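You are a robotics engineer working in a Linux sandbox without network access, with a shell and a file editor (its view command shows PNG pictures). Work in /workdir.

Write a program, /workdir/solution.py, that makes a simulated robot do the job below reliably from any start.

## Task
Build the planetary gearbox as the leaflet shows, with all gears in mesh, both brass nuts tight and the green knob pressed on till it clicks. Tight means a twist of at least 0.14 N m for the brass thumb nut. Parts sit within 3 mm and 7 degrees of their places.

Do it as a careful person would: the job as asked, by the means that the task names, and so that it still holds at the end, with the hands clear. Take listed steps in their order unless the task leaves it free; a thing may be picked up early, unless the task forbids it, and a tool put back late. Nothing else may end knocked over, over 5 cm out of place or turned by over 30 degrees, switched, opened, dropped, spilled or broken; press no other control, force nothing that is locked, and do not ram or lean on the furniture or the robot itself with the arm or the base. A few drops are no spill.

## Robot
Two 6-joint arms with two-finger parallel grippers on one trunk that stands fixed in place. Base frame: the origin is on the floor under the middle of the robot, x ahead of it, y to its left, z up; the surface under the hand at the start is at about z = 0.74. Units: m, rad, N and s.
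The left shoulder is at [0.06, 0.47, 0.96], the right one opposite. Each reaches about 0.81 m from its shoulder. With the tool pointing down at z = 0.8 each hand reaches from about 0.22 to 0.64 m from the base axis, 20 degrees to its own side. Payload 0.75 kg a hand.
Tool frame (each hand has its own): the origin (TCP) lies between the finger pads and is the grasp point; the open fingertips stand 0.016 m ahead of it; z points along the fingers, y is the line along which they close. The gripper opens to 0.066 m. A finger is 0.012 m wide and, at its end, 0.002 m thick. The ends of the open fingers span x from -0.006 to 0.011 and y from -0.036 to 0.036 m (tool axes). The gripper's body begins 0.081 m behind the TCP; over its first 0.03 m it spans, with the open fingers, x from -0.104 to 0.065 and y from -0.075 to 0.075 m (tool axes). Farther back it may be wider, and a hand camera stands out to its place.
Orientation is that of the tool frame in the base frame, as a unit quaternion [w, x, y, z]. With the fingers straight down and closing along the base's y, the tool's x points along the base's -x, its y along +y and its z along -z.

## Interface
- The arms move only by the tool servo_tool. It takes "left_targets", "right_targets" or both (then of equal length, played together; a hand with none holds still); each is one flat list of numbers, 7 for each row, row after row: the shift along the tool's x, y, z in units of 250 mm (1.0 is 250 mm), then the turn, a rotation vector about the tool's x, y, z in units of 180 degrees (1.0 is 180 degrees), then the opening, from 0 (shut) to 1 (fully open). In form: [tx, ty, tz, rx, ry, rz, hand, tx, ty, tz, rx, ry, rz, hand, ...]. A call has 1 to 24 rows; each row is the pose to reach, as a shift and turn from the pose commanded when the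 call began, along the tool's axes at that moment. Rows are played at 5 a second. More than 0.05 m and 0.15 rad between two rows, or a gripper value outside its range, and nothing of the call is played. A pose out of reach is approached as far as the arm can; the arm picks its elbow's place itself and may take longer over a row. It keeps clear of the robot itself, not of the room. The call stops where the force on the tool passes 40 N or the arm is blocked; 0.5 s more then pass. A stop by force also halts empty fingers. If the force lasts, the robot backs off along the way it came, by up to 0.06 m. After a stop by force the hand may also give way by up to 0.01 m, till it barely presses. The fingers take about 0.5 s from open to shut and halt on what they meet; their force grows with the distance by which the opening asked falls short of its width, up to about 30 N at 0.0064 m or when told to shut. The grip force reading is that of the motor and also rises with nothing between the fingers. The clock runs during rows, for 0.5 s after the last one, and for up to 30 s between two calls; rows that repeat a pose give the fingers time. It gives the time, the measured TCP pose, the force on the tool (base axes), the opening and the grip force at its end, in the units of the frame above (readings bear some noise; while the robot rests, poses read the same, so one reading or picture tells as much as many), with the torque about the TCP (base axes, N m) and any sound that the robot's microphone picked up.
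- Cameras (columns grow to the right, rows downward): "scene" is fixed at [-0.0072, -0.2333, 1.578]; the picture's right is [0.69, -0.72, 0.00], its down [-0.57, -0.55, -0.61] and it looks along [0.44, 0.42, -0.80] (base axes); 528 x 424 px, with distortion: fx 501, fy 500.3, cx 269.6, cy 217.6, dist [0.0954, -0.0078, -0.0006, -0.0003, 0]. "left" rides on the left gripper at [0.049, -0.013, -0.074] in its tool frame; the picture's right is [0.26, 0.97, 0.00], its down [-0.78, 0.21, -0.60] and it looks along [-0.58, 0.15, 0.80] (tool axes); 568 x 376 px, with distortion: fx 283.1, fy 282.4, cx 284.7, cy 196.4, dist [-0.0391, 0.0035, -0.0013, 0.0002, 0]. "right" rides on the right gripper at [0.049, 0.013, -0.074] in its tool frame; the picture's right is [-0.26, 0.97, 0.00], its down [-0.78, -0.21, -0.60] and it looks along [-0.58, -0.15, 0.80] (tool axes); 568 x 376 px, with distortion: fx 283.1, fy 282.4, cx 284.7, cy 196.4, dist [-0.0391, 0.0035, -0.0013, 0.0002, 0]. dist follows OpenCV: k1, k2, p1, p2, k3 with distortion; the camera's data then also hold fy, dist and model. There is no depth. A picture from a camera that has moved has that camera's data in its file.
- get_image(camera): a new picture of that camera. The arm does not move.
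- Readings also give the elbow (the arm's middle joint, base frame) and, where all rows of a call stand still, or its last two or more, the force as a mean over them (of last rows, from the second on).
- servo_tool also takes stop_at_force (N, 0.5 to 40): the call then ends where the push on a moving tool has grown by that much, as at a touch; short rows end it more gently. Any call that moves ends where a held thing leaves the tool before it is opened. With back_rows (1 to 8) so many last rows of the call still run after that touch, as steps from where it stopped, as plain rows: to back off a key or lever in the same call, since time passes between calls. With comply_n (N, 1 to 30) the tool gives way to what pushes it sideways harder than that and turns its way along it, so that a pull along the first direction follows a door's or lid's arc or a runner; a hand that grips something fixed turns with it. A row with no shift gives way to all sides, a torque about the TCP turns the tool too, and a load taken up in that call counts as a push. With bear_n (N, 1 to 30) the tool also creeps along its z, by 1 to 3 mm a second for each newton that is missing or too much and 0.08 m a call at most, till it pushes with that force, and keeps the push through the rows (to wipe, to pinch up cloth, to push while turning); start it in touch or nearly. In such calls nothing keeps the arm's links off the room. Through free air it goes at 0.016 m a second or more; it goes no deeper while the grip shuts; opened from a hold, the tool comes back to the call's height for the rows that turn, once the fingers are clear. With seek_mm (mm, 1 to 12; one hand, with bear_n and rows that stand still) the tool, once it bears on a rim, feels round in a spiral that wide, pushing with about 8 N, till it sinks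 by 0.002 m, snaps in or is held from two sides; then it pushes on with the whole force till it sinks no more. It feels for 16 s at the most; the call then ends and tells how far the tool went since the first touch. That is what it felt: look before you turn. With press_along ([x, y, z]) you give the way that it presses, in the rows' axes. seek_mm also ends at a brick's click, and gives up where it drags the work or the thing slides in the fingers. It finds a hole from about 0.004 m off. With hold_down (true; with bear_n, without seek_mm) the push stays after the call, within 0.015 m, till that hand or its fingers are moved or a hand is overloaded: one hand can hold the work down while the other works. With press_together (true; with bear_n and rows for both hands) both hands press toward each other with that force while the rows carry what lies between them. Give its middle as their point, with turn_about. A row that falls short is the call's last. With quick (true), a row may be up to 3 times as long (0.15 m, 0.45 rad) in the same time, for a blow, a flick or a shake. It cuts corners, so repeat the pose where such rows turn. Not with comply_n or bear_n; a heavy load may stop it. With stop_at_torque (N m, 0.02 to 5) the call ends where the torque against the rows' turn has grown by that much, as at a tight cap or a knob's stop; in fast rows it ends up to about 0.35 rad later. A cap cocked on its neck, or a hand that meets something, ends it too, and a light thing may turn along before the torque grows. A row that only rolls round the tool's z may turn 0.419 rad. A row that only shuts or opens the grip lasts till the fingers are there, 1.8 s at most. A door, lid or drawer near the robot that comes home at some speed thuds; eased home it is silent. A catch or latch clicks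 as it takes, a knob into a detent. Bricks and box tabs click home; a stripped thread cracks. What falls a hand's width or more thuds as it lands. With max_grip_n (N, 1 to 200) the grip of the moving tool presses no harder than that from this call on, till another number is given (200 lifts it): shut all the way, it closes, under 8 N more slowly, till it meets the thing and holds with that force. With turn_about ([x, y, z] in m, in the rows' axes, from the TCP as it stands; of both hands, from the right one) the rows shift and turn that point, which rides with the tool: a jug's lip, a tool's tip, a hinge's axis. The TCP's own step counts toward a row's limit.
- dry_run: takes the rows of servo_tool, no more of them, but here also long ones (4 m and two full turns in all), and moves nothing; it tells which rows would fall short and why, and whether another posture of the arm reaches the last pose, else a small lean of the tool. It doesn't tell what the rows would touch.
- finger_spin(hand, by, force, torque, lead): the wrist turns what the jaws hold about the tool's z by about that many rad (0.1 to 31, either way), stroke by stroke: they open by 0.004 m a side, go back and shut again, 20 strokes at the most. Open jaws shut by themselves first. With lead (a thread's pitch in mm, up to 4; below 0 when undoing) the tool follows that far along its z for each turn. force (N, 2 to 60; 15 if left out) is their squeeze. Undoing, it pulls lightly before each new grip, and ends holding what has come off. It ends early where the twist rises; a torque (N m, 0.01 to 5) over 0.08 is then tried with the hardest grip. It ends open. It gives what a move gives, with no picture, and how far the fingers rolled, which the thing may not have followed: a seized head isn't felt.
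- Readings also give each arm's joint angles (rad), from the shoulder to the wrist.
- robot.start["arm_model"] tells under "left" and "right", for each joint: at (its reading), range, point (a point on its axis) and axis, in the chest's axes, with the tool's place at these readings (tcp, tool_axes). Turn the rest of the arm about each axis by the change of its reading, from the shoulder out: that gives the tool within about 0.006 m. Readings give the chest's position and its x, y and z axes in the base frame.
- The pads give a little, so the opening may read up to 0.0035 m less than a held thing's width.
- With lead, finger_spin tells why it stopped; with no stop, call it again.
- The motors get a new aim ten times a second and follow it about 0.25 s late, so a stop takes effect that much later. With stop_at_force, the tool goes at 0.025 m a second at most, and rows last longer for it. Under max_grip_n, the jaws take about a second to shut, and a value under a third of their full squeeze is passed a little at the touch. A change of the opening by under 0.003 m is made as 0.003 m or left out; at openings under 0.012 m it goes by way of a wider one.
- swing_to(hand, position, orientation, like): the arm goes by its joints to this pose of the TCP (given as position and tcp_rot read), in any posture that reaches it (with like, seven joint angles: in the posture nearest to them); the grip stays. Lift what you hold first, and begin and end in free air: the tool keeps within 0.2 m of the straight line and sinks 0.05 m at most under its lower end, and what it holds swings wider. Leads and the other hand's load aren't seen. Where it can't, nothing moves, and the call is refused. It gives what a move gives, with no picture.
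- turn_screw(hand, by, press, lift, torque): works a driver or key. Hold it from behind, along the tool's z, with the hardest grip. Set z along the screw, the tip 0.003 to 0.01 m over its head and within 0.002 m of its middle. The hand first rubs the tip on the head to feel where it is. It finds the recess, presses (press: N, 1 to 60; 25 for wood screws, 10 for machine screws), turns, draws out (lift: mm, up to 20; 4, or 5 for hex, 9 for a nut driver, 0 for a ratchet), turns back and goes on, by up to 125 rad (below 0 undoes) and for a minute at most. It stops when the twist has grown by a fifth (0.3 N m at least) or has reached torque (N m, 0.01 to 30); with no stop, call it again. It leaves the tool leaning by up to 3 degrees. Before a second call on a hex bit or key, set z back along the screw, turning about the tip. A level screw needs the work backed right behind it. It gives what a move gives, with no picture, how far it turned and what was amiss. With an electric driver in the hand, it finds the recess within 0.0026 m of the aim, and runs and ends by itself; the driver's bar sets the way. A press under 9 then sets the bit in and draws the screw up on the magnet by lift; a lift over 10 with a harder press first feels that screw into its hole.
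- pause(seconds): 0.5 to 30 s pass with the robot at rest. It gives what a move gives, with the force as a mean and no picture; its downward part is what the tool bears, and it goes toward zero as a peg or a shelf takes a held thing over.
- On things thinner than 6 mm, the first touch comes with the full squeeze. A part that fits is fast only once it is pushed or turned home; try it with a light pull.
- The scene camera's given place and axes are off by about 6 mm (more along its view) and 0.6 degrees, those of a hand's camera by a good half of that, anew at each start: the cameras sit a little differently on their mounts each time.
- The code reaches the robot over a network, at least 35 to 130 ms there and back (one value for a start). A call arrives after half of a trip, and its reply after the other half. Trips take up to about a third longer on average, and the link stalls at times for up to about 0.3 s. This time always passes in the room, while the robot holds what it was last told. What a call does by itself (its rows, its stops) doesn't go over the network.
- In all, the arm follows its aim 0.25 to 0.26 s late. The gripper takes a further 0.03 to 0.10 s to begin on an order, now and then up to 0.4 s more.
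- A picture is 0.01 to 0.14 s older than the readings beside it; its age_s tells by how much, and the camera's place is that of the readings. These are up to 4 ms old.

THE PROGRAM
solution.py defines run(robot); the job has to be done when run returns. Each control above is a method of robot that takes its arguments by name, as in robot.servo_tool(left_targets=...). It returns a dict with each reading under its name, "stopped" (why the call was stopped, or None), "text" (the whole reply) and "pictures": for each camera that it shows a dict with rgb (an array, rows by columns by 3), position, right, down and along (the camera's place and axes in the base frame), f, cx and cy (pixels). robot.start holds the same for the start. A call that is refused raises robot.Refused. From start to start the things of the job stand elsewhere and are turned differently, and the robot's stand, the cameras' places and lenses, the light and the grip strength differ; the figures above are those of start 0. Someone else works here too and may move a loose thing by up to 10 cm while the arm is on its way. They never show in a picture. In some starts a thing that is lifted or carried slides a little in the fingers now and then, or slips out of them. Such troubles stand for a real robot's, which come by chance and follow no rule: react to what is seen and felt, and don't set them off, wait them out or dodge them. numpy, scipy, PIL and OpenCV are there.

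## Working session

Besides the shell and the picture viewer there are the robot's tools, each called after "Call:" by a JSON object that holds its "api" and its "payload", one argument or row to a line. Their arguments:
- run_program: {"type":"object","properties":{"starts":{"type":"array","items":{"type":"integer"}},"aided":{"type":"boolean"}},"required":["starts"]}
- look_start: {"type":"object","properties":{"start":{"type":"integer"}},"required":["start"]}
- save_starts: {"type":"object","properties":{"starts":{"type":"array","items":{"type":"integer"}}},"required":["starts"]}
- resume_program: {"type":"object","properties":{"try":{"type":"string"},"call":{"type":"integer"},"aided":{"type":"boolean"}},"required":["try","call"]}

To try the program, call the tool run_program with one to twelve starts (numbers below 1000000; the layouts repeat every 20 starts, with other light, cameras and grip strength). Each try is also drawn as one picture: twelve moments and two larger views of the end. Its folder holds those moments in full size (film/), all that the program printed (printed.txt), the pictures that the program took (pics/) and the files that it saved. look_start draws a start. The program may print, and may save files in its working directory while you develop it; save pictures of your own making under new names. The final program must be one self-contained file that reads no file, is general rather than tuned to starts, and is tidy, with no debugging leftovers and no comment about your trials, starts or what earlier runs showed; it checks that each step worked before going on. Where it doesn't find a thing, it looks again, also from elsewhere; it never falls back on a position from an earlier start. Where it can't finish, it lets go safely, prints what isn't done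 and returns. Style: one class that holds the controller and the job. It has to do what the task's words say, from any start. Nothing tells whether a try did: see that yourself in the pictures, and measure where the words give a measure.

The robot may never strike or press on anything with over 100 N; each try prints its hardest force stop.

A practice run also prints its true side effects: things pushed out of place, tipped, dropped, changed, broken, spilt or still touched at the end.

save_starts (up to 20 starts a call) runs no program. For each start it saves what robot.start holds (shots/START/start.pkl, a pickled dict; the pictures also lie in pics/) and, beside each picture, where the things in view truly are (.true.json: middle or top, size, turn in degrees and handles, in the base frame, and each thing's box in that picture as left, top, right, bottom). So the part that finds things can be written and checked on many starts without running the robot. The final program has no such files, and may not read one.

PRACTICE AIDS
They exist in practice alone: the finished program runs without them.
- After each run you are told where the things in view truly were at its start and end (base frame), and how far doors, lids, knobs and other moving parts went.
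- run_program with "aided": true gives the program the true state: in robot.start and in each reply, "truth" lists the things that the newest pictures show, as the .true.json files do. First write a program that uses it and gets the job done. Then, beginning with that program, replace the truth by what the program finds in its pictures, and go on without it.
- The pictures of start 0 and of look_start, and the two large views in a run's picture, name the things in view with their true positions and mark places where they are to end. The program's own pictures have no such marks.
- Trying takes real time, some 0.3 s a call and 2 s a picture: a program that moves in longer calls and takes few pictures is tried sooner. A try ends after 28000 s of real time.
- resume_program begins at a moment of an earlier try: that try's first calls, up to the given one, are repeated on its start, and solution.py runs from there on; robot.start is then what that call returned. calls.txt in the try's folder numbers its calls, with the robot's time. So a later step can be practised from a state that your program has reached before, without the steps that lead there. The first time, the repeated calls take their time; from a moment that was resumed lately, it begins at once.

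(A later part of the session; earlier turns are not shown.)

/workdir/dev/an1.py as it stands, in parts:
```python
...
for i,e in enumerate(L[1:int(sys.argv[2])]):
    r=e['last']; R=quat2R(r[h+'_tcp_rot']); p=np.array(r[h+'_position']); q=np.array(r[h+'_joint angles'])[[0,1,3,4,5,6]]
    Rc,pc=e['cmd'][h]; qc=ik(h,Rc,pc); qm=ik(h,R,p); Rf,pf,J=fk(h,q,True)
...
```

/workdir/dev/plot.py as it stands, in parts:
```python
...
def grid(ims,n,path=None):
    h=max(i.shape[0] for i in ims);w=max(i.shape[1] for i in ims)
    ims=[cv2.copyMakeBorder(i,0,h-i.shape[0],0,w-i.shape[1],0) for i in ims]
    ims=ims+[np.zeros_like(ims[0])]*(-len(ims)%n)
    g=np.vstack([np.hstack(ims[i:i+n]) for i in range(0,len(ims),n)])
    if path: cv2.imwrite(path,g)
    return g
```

Call:
{"api": "run_program", "payload": {
  "starts": [9,1,13,2,16],
  "aided": true
}}

```text
start 9: the program ran to its end; ended at 177 s after 155 calls; force stops 1, the hardest at 40 N; side effects: none; picture: runs/005_start9/film.png
truly, at the start (base frame, m): black ball bearing middle [0.366, 0.331, 0.756], turned 91.0 degrees; teal planet carrier middle [0.375, 0.258, 0.762], turned -33.0 degrees; steel planet axle middle [0.451, 0.309, 0.764], turned -76.0 degrees; orange planet gear middle [0.395, -0.1, 0.759], turned -90.0 degrees; steel planet axle middle [0.277, 0.212, 0.745], turned -111.0 degrees; orange planet gear middle [0.375, -0.203, 0.759], turned -45.0 degrees; steel planet axle middle [0.29, 0.321, 0.752], turned -127.0 degrees; orange planet gear middle [0.276, -0.134, 0.747], turned -105.0 degrees; grey ring gear middle [0.492, 0.215, 0.759], turned -90.0 degrees; yellow sun gear middle [0.323, -0.359, 0.757], turned 2.0 degrees; white gearbox cover middle [0.52, -0.224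, 0.758], turned 63.0 degrees; brass thumb nut middle [0.308, -0.089, 0.758], turned -176.0 degrees; brass thumb nut middle [0.288, -0.241, 0.746], turned 116.0 degrees; green drive knob middle [0.321, -0.196, 0.759], turned 85.0 degrees; black gearbox housing middle [0.43, 0.02, 0.779], turned -90.0 degrees; gearbox kit board middle [0.43, 0.02, 0.75], turned -90.0 degrees
truly, at the end (base frame, m): black ball bearing middle [0.366, 0.331, 0.756], turned 91.0 degrees; teal planet carrier middle [0.375, 0.258, 0.762], turned -33.0 degrees; steel planet axle middle [0.451, 0.309, 0.764], turned -76.0 degrees; orange planet gear middle [0.395, -0.1, 0.759], turned -90.0 degrees; steel planet axle middle [0.277, 0.212, 0.745], turned -111.0 degrees; orange planet gear middle [0.375, -0.203, 0.759], turned -45.0 degrees; steel planet axle middle [0.29, 0.321, 0.752], turned -127.0 degrees; orange planet gear middle [0.276, -0.134, 0.747], turned -105.0 degrees; grey ring gear middle [0.492, 0.215, 0.759], turned -90.0 degrees; yellow sun gear middle [0.323, -0.359, 0.757], turned 2.0 degrees; white gearbox cover middle [0.52, -0.224, 0.758], turned 63.0 degrees; brass thumb nut middle [0.308, -0.089, 0.758], turned -176.0 degrees; brass thumb nut middle [0.288, -0.241, 0.746], turned 116.0 degrees; green drive knob middle [0.321, -0.196, 0.759], turned 85.0 degrees; black gearbox housing middle [0.43, 0.02, 0.779], turned -90.0 degrees; gearbox kit board middle [0.43, 0.02, 0.75], turned -90.0 degrees
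houlder); short by 0.023 m and 0.052 rad)']
64 servo_tool stopped None ['left hand out of reach, approached as far as the arm can: row 2 (row 2: joint 6 at its end (1 is at the shoulder); short by 0.022 m and 0.0 rad)']
66 servo_tool stopped None ['left hand out of reach, approached as far as the arm can: row 2 (row 2: joint 6 at its end (1 is at the shoulder); short by 0.023 m and 0.0 rad)']
67 servo_tool stopped None ['left hand out of reach, approached as far as the arm can: row 1 (row 1: joint 6 at its end (1 is at the shoulder); short by 0.028 m and 0.035 rad)']
69 servo_tool stopped None ['left hand out of reach, approached as far as the arm can: row 1 (row 1: joint 6 at its end (1 is at the shoulder); short by 0.013 m and 0.0 rad)']
71 servo_tool stopped None ['left hand out of reach, approached as far as the arm can: row 1 (row 1: joint 6 at its end (1 is at the shoulder); short by 0.013 m and 0.0 rad)']
72 servo_tool stopped None ['left hand out of reach, approached as far as the arm can: row 1 (row 1: joint 6 at its end (1 is at the shoulder); short by 0.013 m and 0.035 rad)']
74 servo_tool stopped None ['left hand out of reach, approached as far as the arm can: row 3 (row 3: joint 2, 6 at its end (1 is at the shoulder); short by 0.006 m and 0.0 rad)']
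76 servo_tool stopped None ['left hand out of reach, approached as far as the arm can: row 2 (row 2: joint 2, 6 at its end (1 is at the shoulder); short by 0.013 m and 0.0 rad)']
77 servo_tool stopped None ['left hand out of reach, approached as far as the arm can: row 1 (row 1: joint 6 at its end (1 is at the shoulder); short by 0.009 m and 0.0 rad)']
78 servo_tool stopped None ['left hand out of reach, approached as far as the arm can: row 1 (row 1: joint 2, 6 at its end (1 is at the shoulder); short by 0.023 m and 0.035 rad)']
83 servo_tool stopped None ['right hand out of reach, approached as far as the arm can: row 2 (row 2: the arm would meet the other arm; short by 0.01 m and 0.0 rad)']
89 servo_tool stopped None ['right hand out of reach, approached as far as the arm can: row 4 (row 4: the arm would meet the other arm; short by 0.018 m and 0.017 rad)']
124 servo_tool stopped None ["right hand out of reach, approached as far as the arm can: row 2 (row 2: the arm would meet the robot's body; short by 0.003 m and 0.0 rad)"]
144 servo_tool stopped None ["right hand out of reach, approached as far as the arm can: row 3 (row 3: the arm would meet the robot's body; short by 0.004 m and 0.0 rad)"]

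start 1: the program ran to its end; ended at 167 s after 132 calls; force stops 1, the hardest at 40 N; side effects: none; picture: runs/005_start1/film.png
truly, at the start (base frame, m): black ball bearing middle [0.539, 0.304, 0.744], turned -107.0 degrees; teal planet carrier middle [0.453, 0.267, 0.76], turned 88.0 degrees; steel planet axle middle [0.53, 0.09, 0.764], turned -21.0 degrees; orange planet gear middle [0.459, -0.164, 0.759], turned -11.0 degrees; steel planet axle middle [0.426, -0.009, 0.745], turned -88.0 degrees; orange planet gear middle [0.531, -0.195, 0.759], turned -70.0 degrees; steel planet axle middle [0.432, 0.041, 0.745], turned 91.0 degrees; orange planet gear middle [0.542, -0.273, 0.759], turned 85.0 degrees; grey ring gear middle [0.634, 0.188, 0.759], turned 83.0 degrees; yellow sun gear middle [0.507, -0.383, 0.763], turned -83.0 degrees; white gearbox cover middle [0.642, -0.225, 0.758], turned -90.0 degrees; brass thumb nut middle [0.411, -0.056, 0.746], turned 10.0 degrees; brass thumb nut middle [0.436, -0.247, 0.749], turned -2.0 degrees; green drive knob middle [0.434, -0.338, 0.753], turned 147.0 degrees; black gearbox housing middle [0.58, -0.03, 0.779], turned -90.0 degrees; gearbox kit board middle [0.58, -0.03, 0.75], turned -90.0 degrees
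truly, at the end (base frame, m): black ball bearing middle [0.539, 0.304, 0.744], turned -107.0 degrees; teal planet carrier middle [0.454, 0.267, 0.76], turned 88.0 degrees; steel planet axle middle [0.53, 0.09, 0.764], turned -21.0 degrees; orange planet gear middle [0.459, -0.164, 0.759], turned -11.0 degrees; steel planet axle middle [0.426, -0.009, 0.745], turned -88.0 degrees; orange planet gear middle [0.531, -0.195, 0.759], turned -70.0 degrees; steel planet axle middle [0.432, 0.041, 0.745], turned 91.0 degrees; orange planet gear middle [0.542, -0.273, 0.759], turned 85.0 degrees; grey ring gear middle [0.608, 0.202, 0.759], turned 90.0 degrees; yellow sun gear middle [0.507, -0.383, 0.763], turned -83.0 degrees; white gearbox cover middle [0.635, -0.222, 0.758], turned -87.0 degrees; brass thumb nut middle [0.411, -0.056, 0.746], turned 10.0 degrees; brass thumb nut middle [0.436, -0.247, 0.749], turned -2.0 degrees; green drive knob middle [0.434, -0.338, 0.753], turned 147.0 degrees
12 servo_tool stopped stopped in row 4 (left hand): the force on the tool passed its limit at 40 N (the readings are from after the stop); the commanded pose is now the measured one []
unreachable left [0.61604935 0.19681896 0.87      ] None
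unreachable right [ 0.6235667  -0.23275972  0.87      ] None

start 13: the program ran to its end; ended at 137 s after 127 calls; force stops 0; side effects: none; picture: runs/005_start13/film.png
truly, at the start (base frame, m): black ball bearing middle [0.381, 0.243, 0.756], turned 35.0 degrees; teal planet carrier middle [0.282, 0.368, 0.749], turned 84.0 degrees; steel planet axle middle [0.431, 0.224, 0.764], turned 111.0 degrees; orange planet gear middle [0.395, 0.0, 0.759], turned -90.0 degrees; steel planet axle middle [0.434, 0.021, 0.764], turned 38.0 degrees; orange planet gear middle [0.395, -0.055, 0.759], turned -90.0 degrees; steel planet axle middle [0.291, 0.147, 0.752], turned -170.0 degrees; orange planet gear middle [0.395, -0.11, 0.759], turned -90.0 degrees; grey ring gear middle [0.509, 0.367, 0.759], turned 63.0 degrees; yellow sun gear middle [0.386, -0.254, 0.763], turned 68.0 degrees; white gearbox cover middle [0.522, -0.139, 0.758], turned -111.0 degrees; brass thumb nut middle [0.276, 0.045, 0.746], turned -177.0 degrees; brass thumb nut middle [0.349, -0.068, 0.758], turned -36.0 degrees; green drive knob middle [0.289, -0.184, 0.754], turned 129.0 degrees; black gearbox housing middle [0.43, 0.12, 0.779], turned -90.0 degrees; gearbox kit board middle [0.43, 0.12, 0.75], turned -90.0 degrees
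truly, at the end (base frame, m): black ball bearing middle [0.381, 0.243, 0.756], turned 35.0 degrees; teal planet carrier middle [0.282, 0.368, 0.749], turned 84.0 degrees; steel planet axle middle [0.431, 0.224, 0.764], turned 111.0 degrees; orange planet gear middle [0.395, 0.0, 0.759], turned -90.0 degrees; steel planet axle middle [0.434, 0.021, 0.764], turned 38.0 degrees; orange planet gear middle [0.395, -0.055, 0.759], turned -90.0 degrees; steel planet axle middle [0.291, 0.147, 0.752], turned -170.0 degrees; orange planet gear middle [0.394, -0.111, 0.759], turned -92.0 degrees; grey ring gear middle [0.509, 0.367, 0.759], turned 63.0 degrees; yellow sun gear middle [0.386, -0.254, 0.763], turned 68.0 degrees; white gearbox cover middle [0.522, -0.139, 0.758], turned -111.0 degrees; brass thumb nut middle [0.276, 0.045, 0.746], turned -177.0 degrees; brass thumb nut middle [0.349, -0.068, 0.758], turned -36.0 degrees; green drive knob middle [0.289, -0.184, 0.754], turned 129.0 degrees; black gearbox housing middle [0.43, 0.12, 0.779], turned -90.0 degrees; gearbox kit board middle [0.43, 0.12, 0.75], turned -90.0 degrees
the shoulder); short by 0.011 m and 0.017 rad)']
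37 servo_tool stopped None ['left hand out of reach, approached as far as the arm can: row 3 (row 3: joint 6 at its end (1 is at the shoulder); short by 0.02 m and 0.052 rad)']
39 servo_tool stopped None ['left hand out of reach, approached as far as the arm can: row 2 (row 2: joint 2, 6 at its end (1 is at the shoulder); short by 0.029 m and 0.017 rad)']
41 servo_tool stopped None ['left hand out of reach, approached as far as the arm can: row 1 (row 1: joint 6 at its end (1 is at the shoulder); short by 0.022 m and 0.052 rad)']
43 servo_tool stopped None ['left hand out of reach, approached as far as the arm can: row 2 (row 2: joint 2, 6 at its end (1 is at the shoulder); short by 0.025 m and 0.0 rad)']
57 servo_tool stopped None ['left hand out of reach, approached as far as the arm can: row 2 (row 2: joint 2, 6 at its end (1 is at the shoulder); short by 0.016 m and 0.0 rad)']
58 servo_tool stopped None ['left hand out of reach, approached as far as the arm can: row 1 (row 1: joint 2, 6 at its end (1 is at the shoulder); short by 0.028 m and 0.035 rad)']
60 servo_tool stopped None ['left hand out of reach, approached as far as the arm can: row 1 (row 1: joint 2, 6 at its end (1 is at the shoulder); short by 0.013 m and 0.0 rad)']
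62 servo_tool stopped None ['left hand out of reach, approached as far as the arm can: row 1 (row 1: joint 2, 6 at its end (1 is at the shoulder); short by 0.003 m and 0.0 rad)']
63 servo_tool stopped None ['left hand out of reach, approached as far as the arm can: row 1 (row 1: joint 2, 6 at its end (1 is at the shoulder); short by 0.01 m and 0.0 rad)']
69 servo_tool stopped None ['right hand out of reach, approached as far as the arm can: row 5 (row 5: the arm would meet the other arm; short by 0.006 m and 0.017 rad)']
71 servo_tool stopped None ['right hand out of reach, approached as far as the arm can: row 1 (row 1: the arm would meet the other arm; short by 0.024 m and 0.052 rad)']
73 servo_tool stopped None ['right hand out of reach, approached as far as the arm can: row 3 (row 3: the arm is stretched; short by 0.015 m and 0.017 rad)']
97 servo_tool stopped None ['right hand out of reach, approached as far as the arm can: row 7 (row 7: the arm would meet the other arm; short by 0.021 m and 0.017 rad)']
123 servo_tool stopped None ["right hand out of reach, approached as far as the arm can: row 2 (row 2: the arm would meet the robot's body; short by 0.011 m and 0.0 rad)"]

start 2: the program ran to its end; ended at 161 s after 145 calls; force stops 1, the hardest at 52 N; side effects: none; picture: runs/005_start2/film.png
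truly, at the start (base frame, m): black ball bearing middle [0.39, 0.182, 0.756], turned 21.0 degrees; teal planet carrier middle [0.286, 0.288, 0.75], turned 98.0 degrees; steel planet axle middle [0.278, 0.216, 0.745], turned -79.0 degrees; orange planet gear middle [0.294, 0.056, 0.756], turned 142.0 degrees; steel planet axle middle [0.395, 0.217, 0.764], turned 73.0 degrees; orange planet gear middle [0.395, -0.105, 0.759], turned -90.0 degrees; steel planet axle middle [0.441, 0.218, 0.764], turned -116.0 degrees; orange planet gear middle [0.395, -0.16, 0.759], turned -90.0 degrees; grey ring gear middle [0.484, 0.319, 0.759], turned -25.0 degrees; yellow sun gear middle [0.382, -0.32, 0.753], turned 171.0 degrees; white gearbox cover middle [0.513, -0.151, 0.758], turned -16.0 degrees; brass thumb nut middle [0.461, -0.043, 0.758], turned -172.0 degrees; brass thumb nut middle [0.281, -0.153, 0.746], turned -102.0 degrees; green drive knob middle [0.348, -0.211, 0.759], turned 179.0 degrees; black gearbox housing middle [0.43, 0.07, 0.779], turned -90.0 degrees; gearbox kit board middle [0.43, 0.07, 0.75], turned -90.0 degrees
truly, at the end (base frame, m): black ball bearing middle [0.39, 0.182, 0.756], turned 21.0 degrees; teal planet carrier middle [0.286, 0.288, 0.75], turned 98.0 degrees; steel planet axle middle [0.278, 0.216, 0.745], turned -79.0 degrees; orange planet gear middle [0.294, 0.056, 0.756], turned 142.0 degrees; steel planet axle middle [0.395, 0.217, 0.764], turned 73.0 degrees; orange planet gear middle [0.395, -0.105, 0.759], turned -90.0 degrees; steel planet axle middle [0.441, 0.218, 0.764], turned -116.0 degrees; orange planet gear middle [0.395, -0.16, 0.759], turned -90.0 degrees; grey ring gear middle [0.484, 0.319, 0.759], turned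 -25.0 degrees; yellow sun gear middle [0.382, -0.32, 0.753], turned 171.0 degrees; white gearbox cover middle [0.513, -0.151, 0.758], turned -16.0 degrees; brass thumb nut middle [0.461, -0.043, 0.758], turned -172.0 degrees; brass thumb nut middle [0.281, -0.153, 0.746], turned -102.0 degrees; green drive knob middle [0.348, -0.211, 0.759], turned 179.0 degrees; black gearbox housing middle [0.43, 0.069, 0.779], turned -90.0 degrees; gearbox kit board middle [0.43, 0.07, 0.75], turned -90.0 degrees
ulder); short by 0.021 m and 0.017 rad)']
63 servo_tool stopped None ['left hand out of reach, approached as far as the arm can: row 2 (row 2: joint 2, 6 at its end (1 is at the shoulder); short by 0.022 m and 0.0 rad)']
65 servo_tool stopped None ['left hand out of reach, approached as far as the arm can: row 1 (row 1: joint 2, 6 at its end (1 is at the shoulder); short by 0.012 m and 0.0 rad)']
66 servo_tool stopped None ['left hand out of reach, approached as far as the arm can: row 1 (row 1: joint 6 at its end (1 is at the shoulder); short by 0.015 m and 0.035 rad)']
68 servo_tool stopped None ['left hand out of reach, approached as far as the arm can: row 3 (row 3: joint 2, 6 at its end (1 is at the shoulder); short by 0.013 m and 0.0 rad)']
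70 servo_tool stopped None ['left hand out of reach, approached as far as the arm can: row 3 (row 3: joint 2, 6 at its end (1 is at the shoulder); short by 0.023 m and 0.0 rad)']
71 servo_tool stopped None ['left hand out of reach, approached as far as the arm can: row 1 (row 1: joint 2, 6 at its end (1 is at the shoulder); short by 0.009 m and 0.0 rad)']
72 servo_tool stopped None ['left hand out of reach, approached as far as the arm can: row 1 (row 1: joint 2, 6 at its end (1 is at the shoulder); short by 0.029 m and 0.035 rad)']
77 servo_tool stopped None ['right hand out of reach, approached as far as the arm can: row 5 (row 5: the arm would meet the other arm; short by 0.005 m and 0.017 rad)']
79 servo_tool stopped None ['right hand out of reach, approached as far as the arm can: row 2 (row 2: the arm would meet the other arm; short by 0.026 m and 0.052 rad)']
83 servo_tool stopped None ['right hand out of reach, approached as far as the arm can: row 1 (row 1: the arm is stretched; short by 0.027 m and 0.07 rad)']
85 servo_tool stopped None ['right hand out of reach, approached as far as the arm can: row 2 (row 2: the arm would meet the other arm; short by 0.01 m and 0.0 rad)']
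87 servo_tool stopped None ['right hand out of reach, approached as far as the arm can: row 1 (row 1: the arm would meet the other arm; short by 0.025 m and 0.0 rad)']
97 servo_tool stopped None ['right hand out of reach, approached as far as the arm can: row 3 (row 3: the arm is stretched; short by 0.017 m and 0.017 rad)']
131 servo_tool stopped None ['right hand out of reach, approached as far as the arm can: row 9 (row 9: the arm would meet the other arm; short by 0.025 m and 0.035 rad)']
unreachable right [0.294 0.056 0.95 ] None

start 16: the program ran to its end; ended at 178 s after 155 calls; force stops 1, the hardest at 40 N; side effects: none; picture: runs/005_start16/film.png
truly, at the start (base frame, m): black ball bearing middle [0.39, 0.408, 0.744], turned 14.0 degrees; teal planet carrier middle [0.337, 0.323, 0.762], turned -113.0 degrees; steel planet axle middle [0.256, -0.03, 0.745], turned 86.0 degrees; orange planet gear middle [0.292, 0.079, 0.755], turned 130.0 degrees; steel planet axle middle [0.362, 0.226, 0.764], turned -98.0 degrees; orange planet gear middle [0.288, -0.165, 0.754], turned 97.0 degrees; steel planet axle middle [0.411, 0.315, 0.764], turned 111.0 degrees; orange planet gear middle [0.35, -0.115, 0.759], turned 105.0 degrees; grey ring gear middle [0.492, 0.265, 0.759], turned -90.0 degrees; yellow sun gear middle [0.357, -0.232, 0.775], turned 176.0 degrees; white gearbox cover middle [0.518, -0.195, 0.758], turned 15.0 degrees; brass thumb nut middle [0.332, -0.06, 0.758], turned -90.0 degrees; brass thumb nut middle [0.399, -0.081, 0.758], turned -46.0 degrees; green drive knob middle [0.284, -0.252, 0.747], turned -54.0 degrees; black gearbox housing middle [0.43, 0.07, 0.779], turned -90.0 degrees; gearbox kit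 board middle [0.43, 0.07, 0.75], turned -90.0 degrees
truly, at the end (base frame, m): black ball bearing middle [0.39, 0.408, 0.744], turned 14.0 degrees; teal planet carrier middle [0.337, 0.323, 0.762], turned -113.0 degrees; steel planet axle middle [0.256, -0.03, 0.745], turned 86.0 degrees; orange planet gear middle [0.292, 0.079, 0.755], turned 130.0 degrees; steel planet axle middle [0.362, 0.226, 0.764], turned -98.0 degrees; orange planet gear middle [0.288, -0.165, 0.754], turned 97.0 degrees; steel planet axle middle [0.411, 0.315, 0.764], turned 111.0 degrees; orange planet gear middle [0.35, -0.115, 0.759], turned 105.0 degrees; grey ring gear middle [0.492, 0.265, 0.759], turned -90.0 degrees; yellow sun gear middle [0.357, -0.232, 0.775], turned 175.0 degrees; white gearbox cover middle [0.518, -0.195, 0.758], turned 15.0 degrees; brass thumb nut middle [0.332, -0.06, 0.758], turned -90.0 degrees; brass thumb nut middle [0.399, -0.081, 0.758], turned -46.0 degrees; green drive knob middle [0.284, -0.252, 0.747], turned -54.0 degrees; black gearbox housing middle [0.43, 0.07, 0.779], turned -90.0 degrees; gearbox kit board middle [0.43, 0.07, 0.75], turned -90.0 degrees
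: joint 6 at its end (1 is at the shoulder); short by 0.027 m and 0.017 rad)']
61 servo_tool stopped None ['left hand out of reach, approached as far as the arm can: row 2 (row 2: joint 2, 6 at its end (1 is at the shoulder); short by 0.005 m and 0.0 rad)']
64 servo_tool stopped None ['left hand out of reach, approached as far as the arm can: row 1 (row 1: joint 2, 6 at its end (1 is at the shoulder); short by 0.026 m and 0.035 rad)']
66 servo_tool stopped None ['left hand out of reach, approached as far as the arm can: row 1 (row 1: joint 2, 6 at its end (1 is at the shoulder); short by 0.017 m and 0.0 rad)']
68 servo_tool stopped None ['left hand out of reach, approached as far as the arm can: row 2 (row 2: joint 2, 6 at its end (1 is at the shoulder); short by 0.026 m and 0.0 rad)']
69 servo_tool stopped None ['left hand out of reach, approached as far as the arm can: row 1 (row 1: joint 6 at its end (1 is at the shoulder); short by 0.021 m and 0.07 rad)']
71 servo_tool stopped None ['left hand out of reach, approached as far as the arm can: row 2 (row 2: joint 2, 6 at its end (1 is at the shoulder); short by 0.012 m and 0.0 rad)']
73 servo_tool stopped None ['left hand out of reach, approached as far as the arm can: row 1 (row 1: joint 2, 6 at its end (1 is at the shoulder); short by 0.006 m and 0.0 rad)']
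74 servo_tool stopped None ['left hand out of reach, approached as far as the arm can: row 2 (row 2: joint 2, 6 at its end (1 is at the shoulder); short by 0.019 m and 0.0 rad)']
75 servo_tool stopped None ['left hand out of reach, approached as far as the arm can: row 1 (row 1: joint 2, 6 at its end (1 is at the shoulder); short by 0.023 m and 0.07 rad)']
82 servo_tool stopped None ['right hand out of reach, approached as far as the arm can: row 1 (row 1: the arm would meet the other arm; short by 0.005 m and 0.0 rad)']
84 servo_tool stopped None ['right hand out of reach, approached as far as the arm can: row 5 (row 5: the arm is stretched; short by 0.01 m and 0.017 rad)']
86 servo_tool stopped None ['right hand out of reach, approached as far as the arm can: row 1 (row 1: the arm is stretched; short by 0.027 m and 0.07 rad)']
90 servo_tool stopped None ['right hand out of reach, approached as far as the arm can: row 1 (row 1: the arm would meet the other arm; short by 0.017 m and 0.0 rad)']
100 servo_tool stopped None ['right hand out of reach, approached as far as the arm can: row 3 (row 3: the arm is stretched; short by 0.011 m and 0.017 rad)']
```

```bash
cd /workdir; ls runs; cat runs/005*/printed.txt | cut -c1-200 | head -30; du -sh runs
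```

```text
002_start4
003_start16
004_start27
004_start46
004_start7
005_start1
005_start13
005_start16
005_start2
005_start9
12 servo_tool stopped stopped in row 4 (left hand): the force on the tool passed its limit at 40 N (the readings are from after the stop); the commanded pose is now the measured one []
unreachable left [0.61604935 0.19681896 0.87      ] None
unreachable right [ 0.6235667  -0.23275972  0.87      ] None
30 servo_tool stopped None ['left hand out of reach, approached as far as the arm can: row 14 (row 14: joint 6 at its end (1 is at the shoulder); short by 0.002 m and 0.122 rad)']
31 servo_tool stopped None ['left hand out of reach, approached as far as the arm can: row 1 (row 1: joint 6 at its end (1 is at the shoulder); short by 0.001 m and 0.105 rad)']
33 servo_tool stopped None ['left hand out of reach, approached as far as the arm can: row 1 (row 1: joint 6 at its end (1 is at the shoulder); short by 0.004 m and 0.105 rad)']
35 servo_tool stopped None ['left hand out of reach, approached as far as the arm can: row 4 (row 4: joint 2 at its end (1 is at the shoulder); short by 0.011 m and 0.017 rad)']
37 servo_tool stopped None ['left hand out of reach, approached as far as the arm can: row 3 (row 3: joint 6 at its end (1 is at the shoulder); short by 0.02 m and 0.052 rad)']
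39 servo_tool stopped None ['left hand out of reach, approached as far as the arm can: row 2 (row 2: joint 2, 6 at its end (1 is at the shoulder); short by 0.029 m and 0.017 rad)']
41 servo_tool stopped None ['left hand out of reach, approached as far as the arm can: row 1 (row 1: joint 6 at its end (1 is at the shoulder); short by 0.022 m and 0.052 rad)']
43 servo_tool stopped None ['left hand out of reach, approached as far as the arm can: row 2 (row 2: joint 2, 6 at its end (1 is at the shoulder); short by 0.025 m and 0.0 rad)']
57 servo_tool stopped None ['left hand out of reach, approached as far as the arm can: row 2 (row 2: joint 2, 6 at its end (1 is at the shoulder); short by 0.016 m and 0.0 rad)']
58 servo_tool stopped None ['left hand out of reach, approached as far as the arm can: row 1 (row 1: joint 2, 6 at its end (1 is at the shoulder); short by 0.028 m and 0.035 rad)']
60 servo_tool stopped None ['left hand out of reach, approached as far as the arm can: row 1 (row 1: joint 2, 6 at its end (1 is at the shoulder); short by 0.013 m and 0.0 rad)']
62 servo_tool stopped None ['left hand out of reach, approached as far as the arm can: row 1 (row 1: joint 2, 6 at its end (1 is at the shoulder); short by 0.003 m and 0.0 rad)']
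63 servo_tool stopped None ['left hand out of reach, approached as far as the arm can: row 1 (row 1: joint 2, 6 at its end (1 is at the shoulder); short by 0.01 m and 0.0 rad)']
69 servo_tool stopped None ['right hand out of reach, approached as far as the arm can: row 5 (row 5: the arm would meet the other arm; short by 0.006 m and 0.017 rad)']
71 servo_tool stopped None ['right hand out of reach, approached as far as the arm can: row 1 (row 1: the arm would meet the other arm; short by 0.024 m and 0.052 rad)']
73 servo_tool stopped None ['right hand out of reach, approached as far as the arm can: row 3 (row 3: the arm is stretched; short by 0.015 m and 0.017 rad)']
97 servo_tool stopped None ['right hand out of reach, approached as far as the arm can: row 7 (row 7: the arm would meet the other arm; short by 0.021 m and 0.017 rad)']
123 servo_tool stopped None ["right hand out of reach, approached as far as the arm can: row 2 (row 2: the arm would meet the robot's body; short by 0.011 m and 0.0 rad)"]
30 servo_tool stopped None ['left hand out of reach, approached as far as the arm can: row 14 (row 14: joint 6 at its end (1 is at the shoulder); short by 0.003 m and 0.122 rad)']
31 servo_tool stopped None ['left hand out of reach, approached as far as the arm can: row 1 (row 1: joint 6 at its end (1 is at the shoulder); short by 0.001 m and 0.105 rad)']
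33 servo_tool stopped None ['left hand out of reach, approached as far as the arm can: row 1 (row 1: joint 6 at its end (1 is at the shoulder); short by 0.004 m and 0.105 rad)']
35 servo_tool stopped None ['left hand out of reach, approached as far as the arm can: row 3 (row 3: joint 2 at its end (1 is at the shoulder); short by 0.011 m and 0.017 rad)']
37 servo_tool stopped None ['left hand out of reach, approached as far as the arm can: row 1 (row 1: joint 2 at its end (1 is at the shoulder); short by 0.019 m and 0.035 rad)']
39 servo_tool stopped None ['left hand out of reach, approached as far as the arm can: row 1 (row 1: joint 2 at its end (1 is at the shoulder); short by 0.012 m and 0.0 rad)']
53 servo_tool stopped None ['left hand out of reach, approached as far as the arm can: row 2 (row 2: joint 2 at its end (1 is at the shoulder); short by 0.014 m and 0.0 rad)']
54 servo_tool stopped None ['left hand out of reach, approached as far as the arm can: row 3 (row 3: joint 6 at its end (1 is at the shoulder); short by 0.025 m and 0.052 rad)']
56 servo_tool stopped stopped in row 5 (left hand): the force on the tool passed its limit at 40 N (the readings are from after the stop); the commanded pose is now the measured one []
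337M	runs
```

```bash
cd /workdir; cat > dev/show.py <<'E'
import sys; sys.path.insert(0,'dev')
import pickle,cv2,numpy as np
from plot import grid
def pics(run):
    L=pickle.load(open(f'runs/{run}/log.pkl','rb'))
    return [(i,e['tag'],e['k']['camera'],e['r']['pictures'][e['k']['camera']],e) for i,e in enumerate(L) if e['name']=='get_image']
if __name__=='__main__':
    P=pics(sys.argv[1]); ims=[]
    for i,t,c,p,e in P:
        if any(str(t).startswith(a) or a==str(i) for a in sys.argv[3:]):
            im=np.ascontiguousarray(p['rgb'][::-1,::-1,::-1]); cv2.putText(im,f'{i} {t}',(5,14),0,.5,(0,255,255)); ims.append(im)
    grid(ims[:16],int(sys.argv[2]),'v/a.png')
E
python3 dev/show.py 005_start13 3 housing survey
```

```text
(no output)
```

View /workdir/v/a.png

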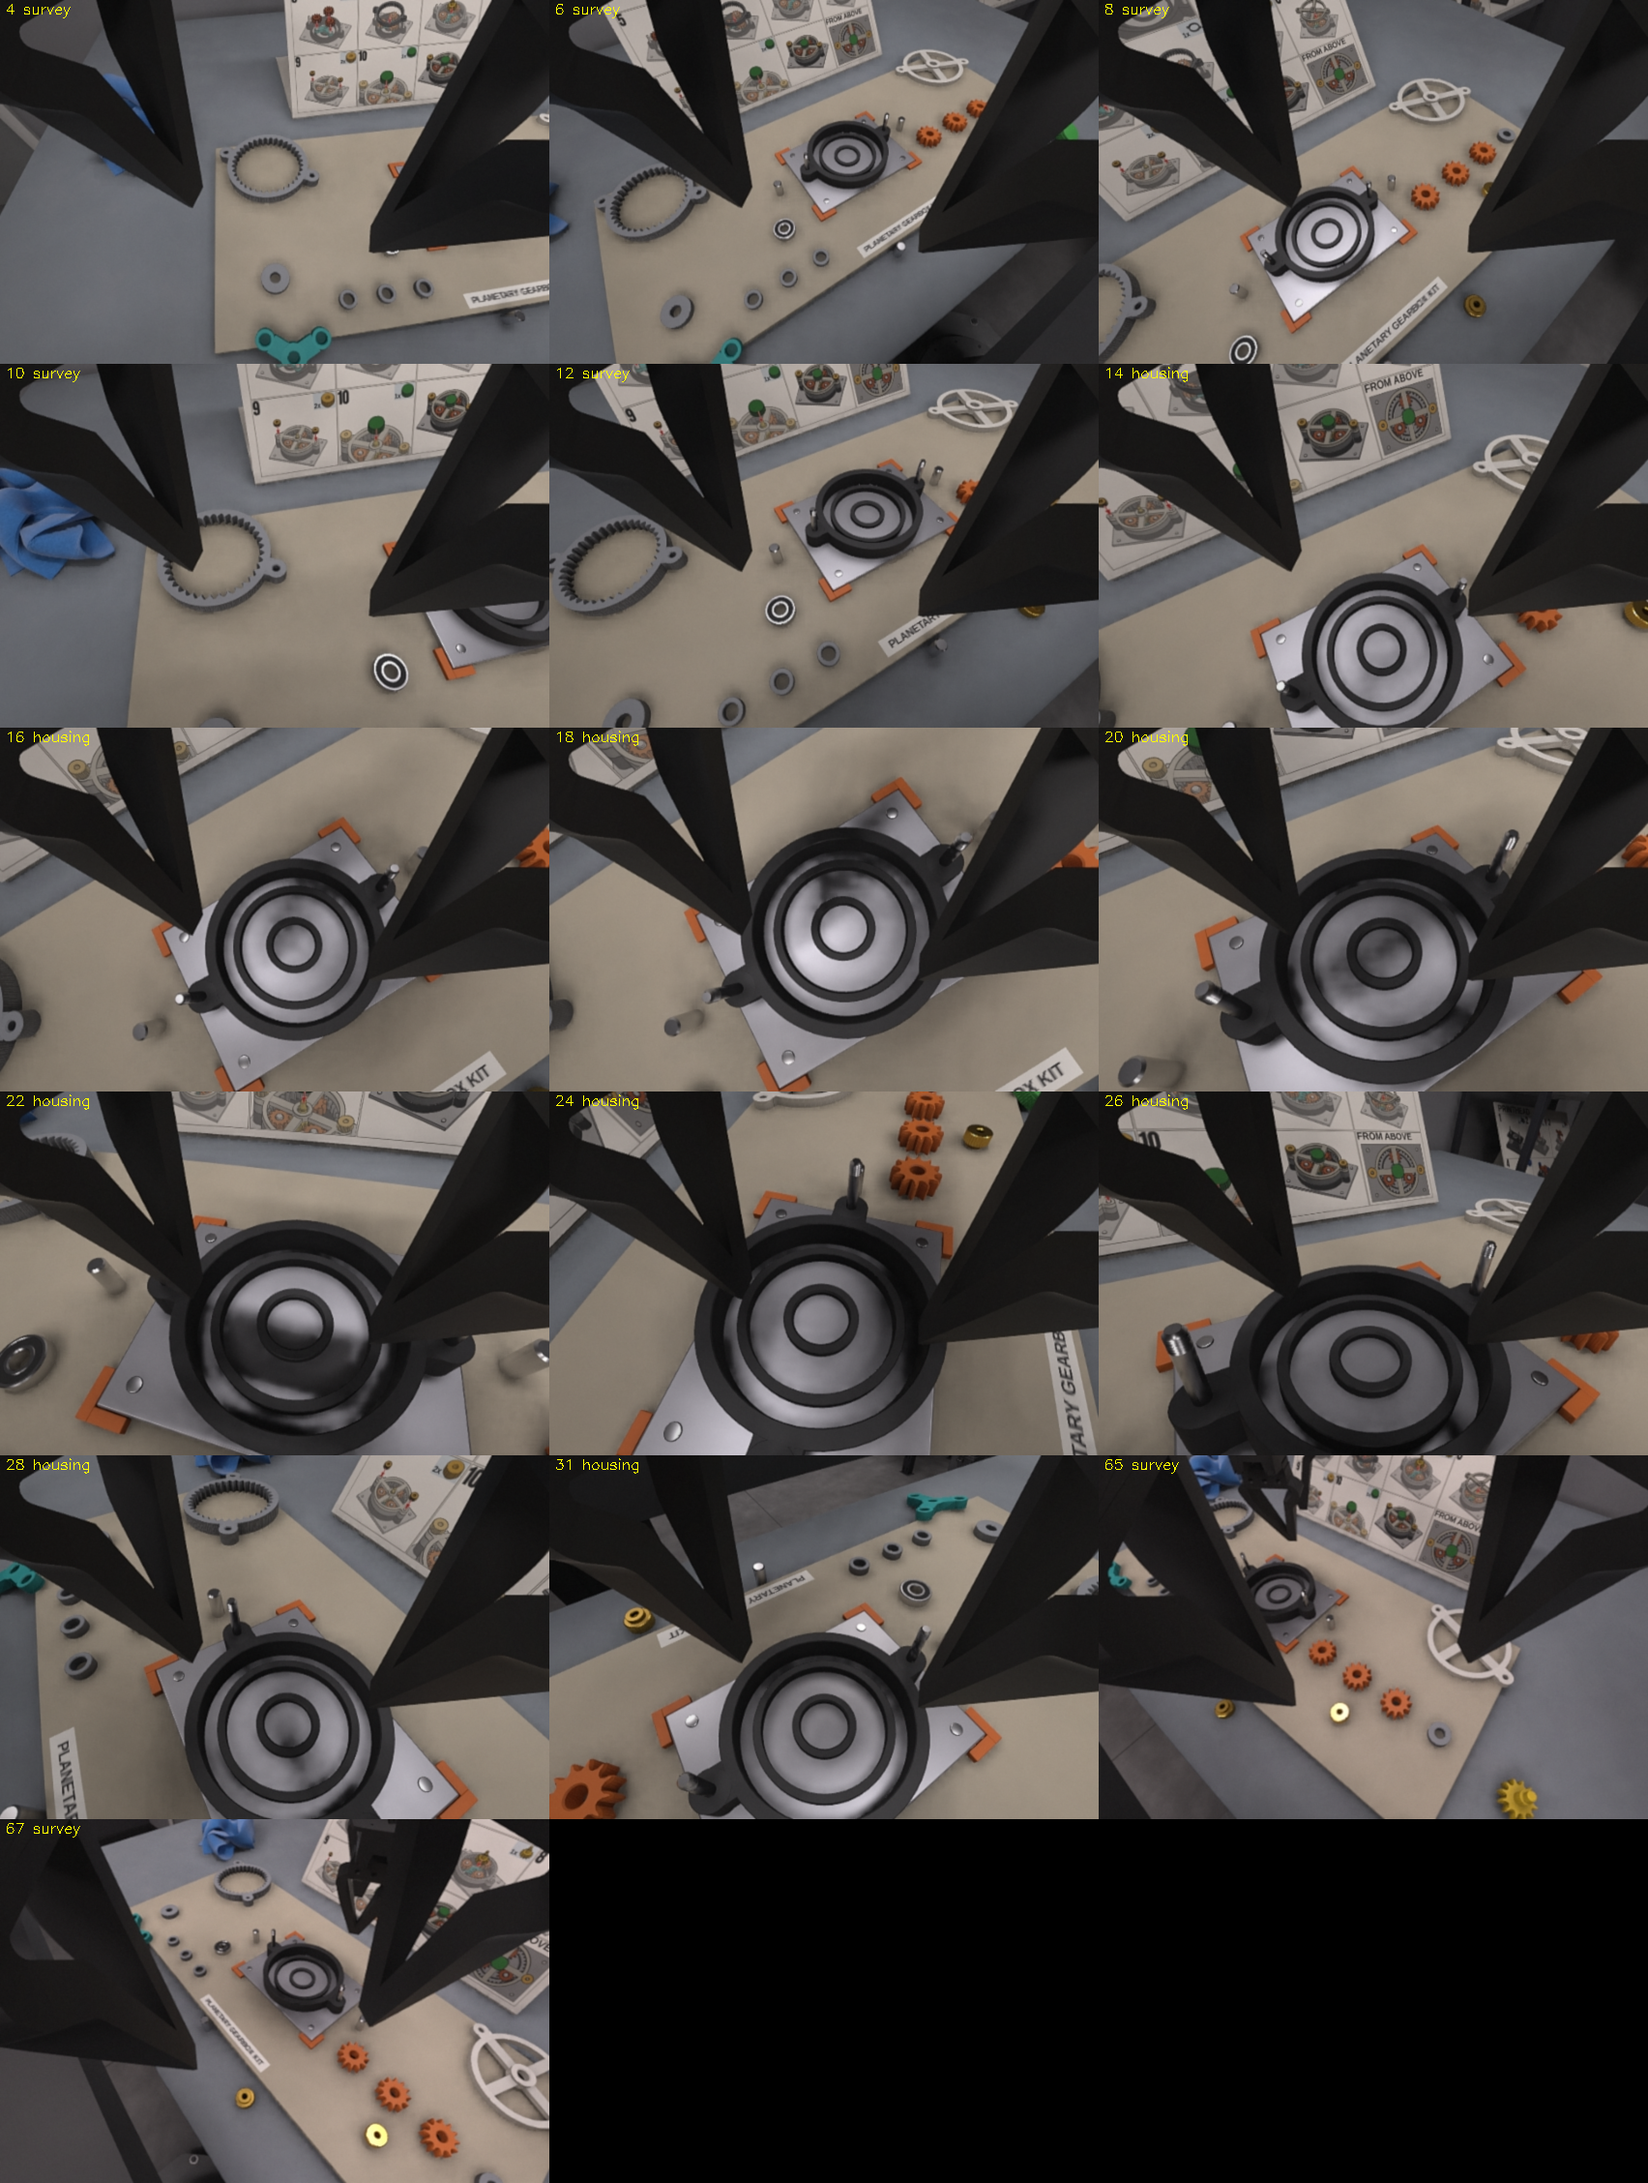

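```bash
cd /workdir; python3 - <<'E'
import sys; sys.path.insert(0,'dev')
from show import *
best={}
for run in ['005_start1','005_start13','005_start16','005_start2','005_start9']:
    for i,t,c,p,e in pics(run):
        for x in e['r']['truth']:
            if 'box' in x and 'board' not in x['name'] and 'leaf' not in x['name'] and 'hous' not in x['name'] and c!='scene':
                l,tp,r,b=x['box']
                if l<2 or tp<2 or r>565 or b>373: continue
                d=np.linalg.norm(p['position']-x['centre'])
                k=(x['name'],run,x['tilt']//10,tuple(np.round(x['centre'],2)))
                sc=(r-l)*(b-tp)
                if k not in best or sc>best[k][0]: best[k]=(sc,run,i,x,p,d)
ims=[]
for k in sorted(best,key=lambda k:(k[0],-best[k][0])):
    sc,run,i,x,p,d=best[k]
    if sum(1 for n in ims if n[0]==k[0])>=(5 if 'sun' in k[0] or 'nut' in k[0] else 3): continue
    l,t,r,b=x['box']; s=int(max(r-l,b-t)*.7)+4; cx,cy=(l+r)//2,(t+b)//2
    im=cv2.copyMakeBorder(p['rgb'],300,300,300,300,0)[300+cy-s:300+cy+s,300+cx-s:300+cx+s][::-1,::-1,::-1]
    im=cv2.resize(im,(280,280),interpolation=cv2.INTER_CUBIC); cv2.putText(im,f'{run[9:]}/{i} t{x["tilt"]} d{d:.2f}',(3,12),0,.45,(0,255,255)); ims.append((k[0],im))
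grid([i[1] for i in ims],6,'v/a.png')
E
```

```text
Traceback (most recent call last):
  File "<stdin>", line 21, in <module>
  File "/workdir/dev/plot.py", line 18, in grid
    h=max(i.shape[0] for i in ims);w=max(i.shape[1] for i in ims)
ValueError: max() iterable argument is empty
```

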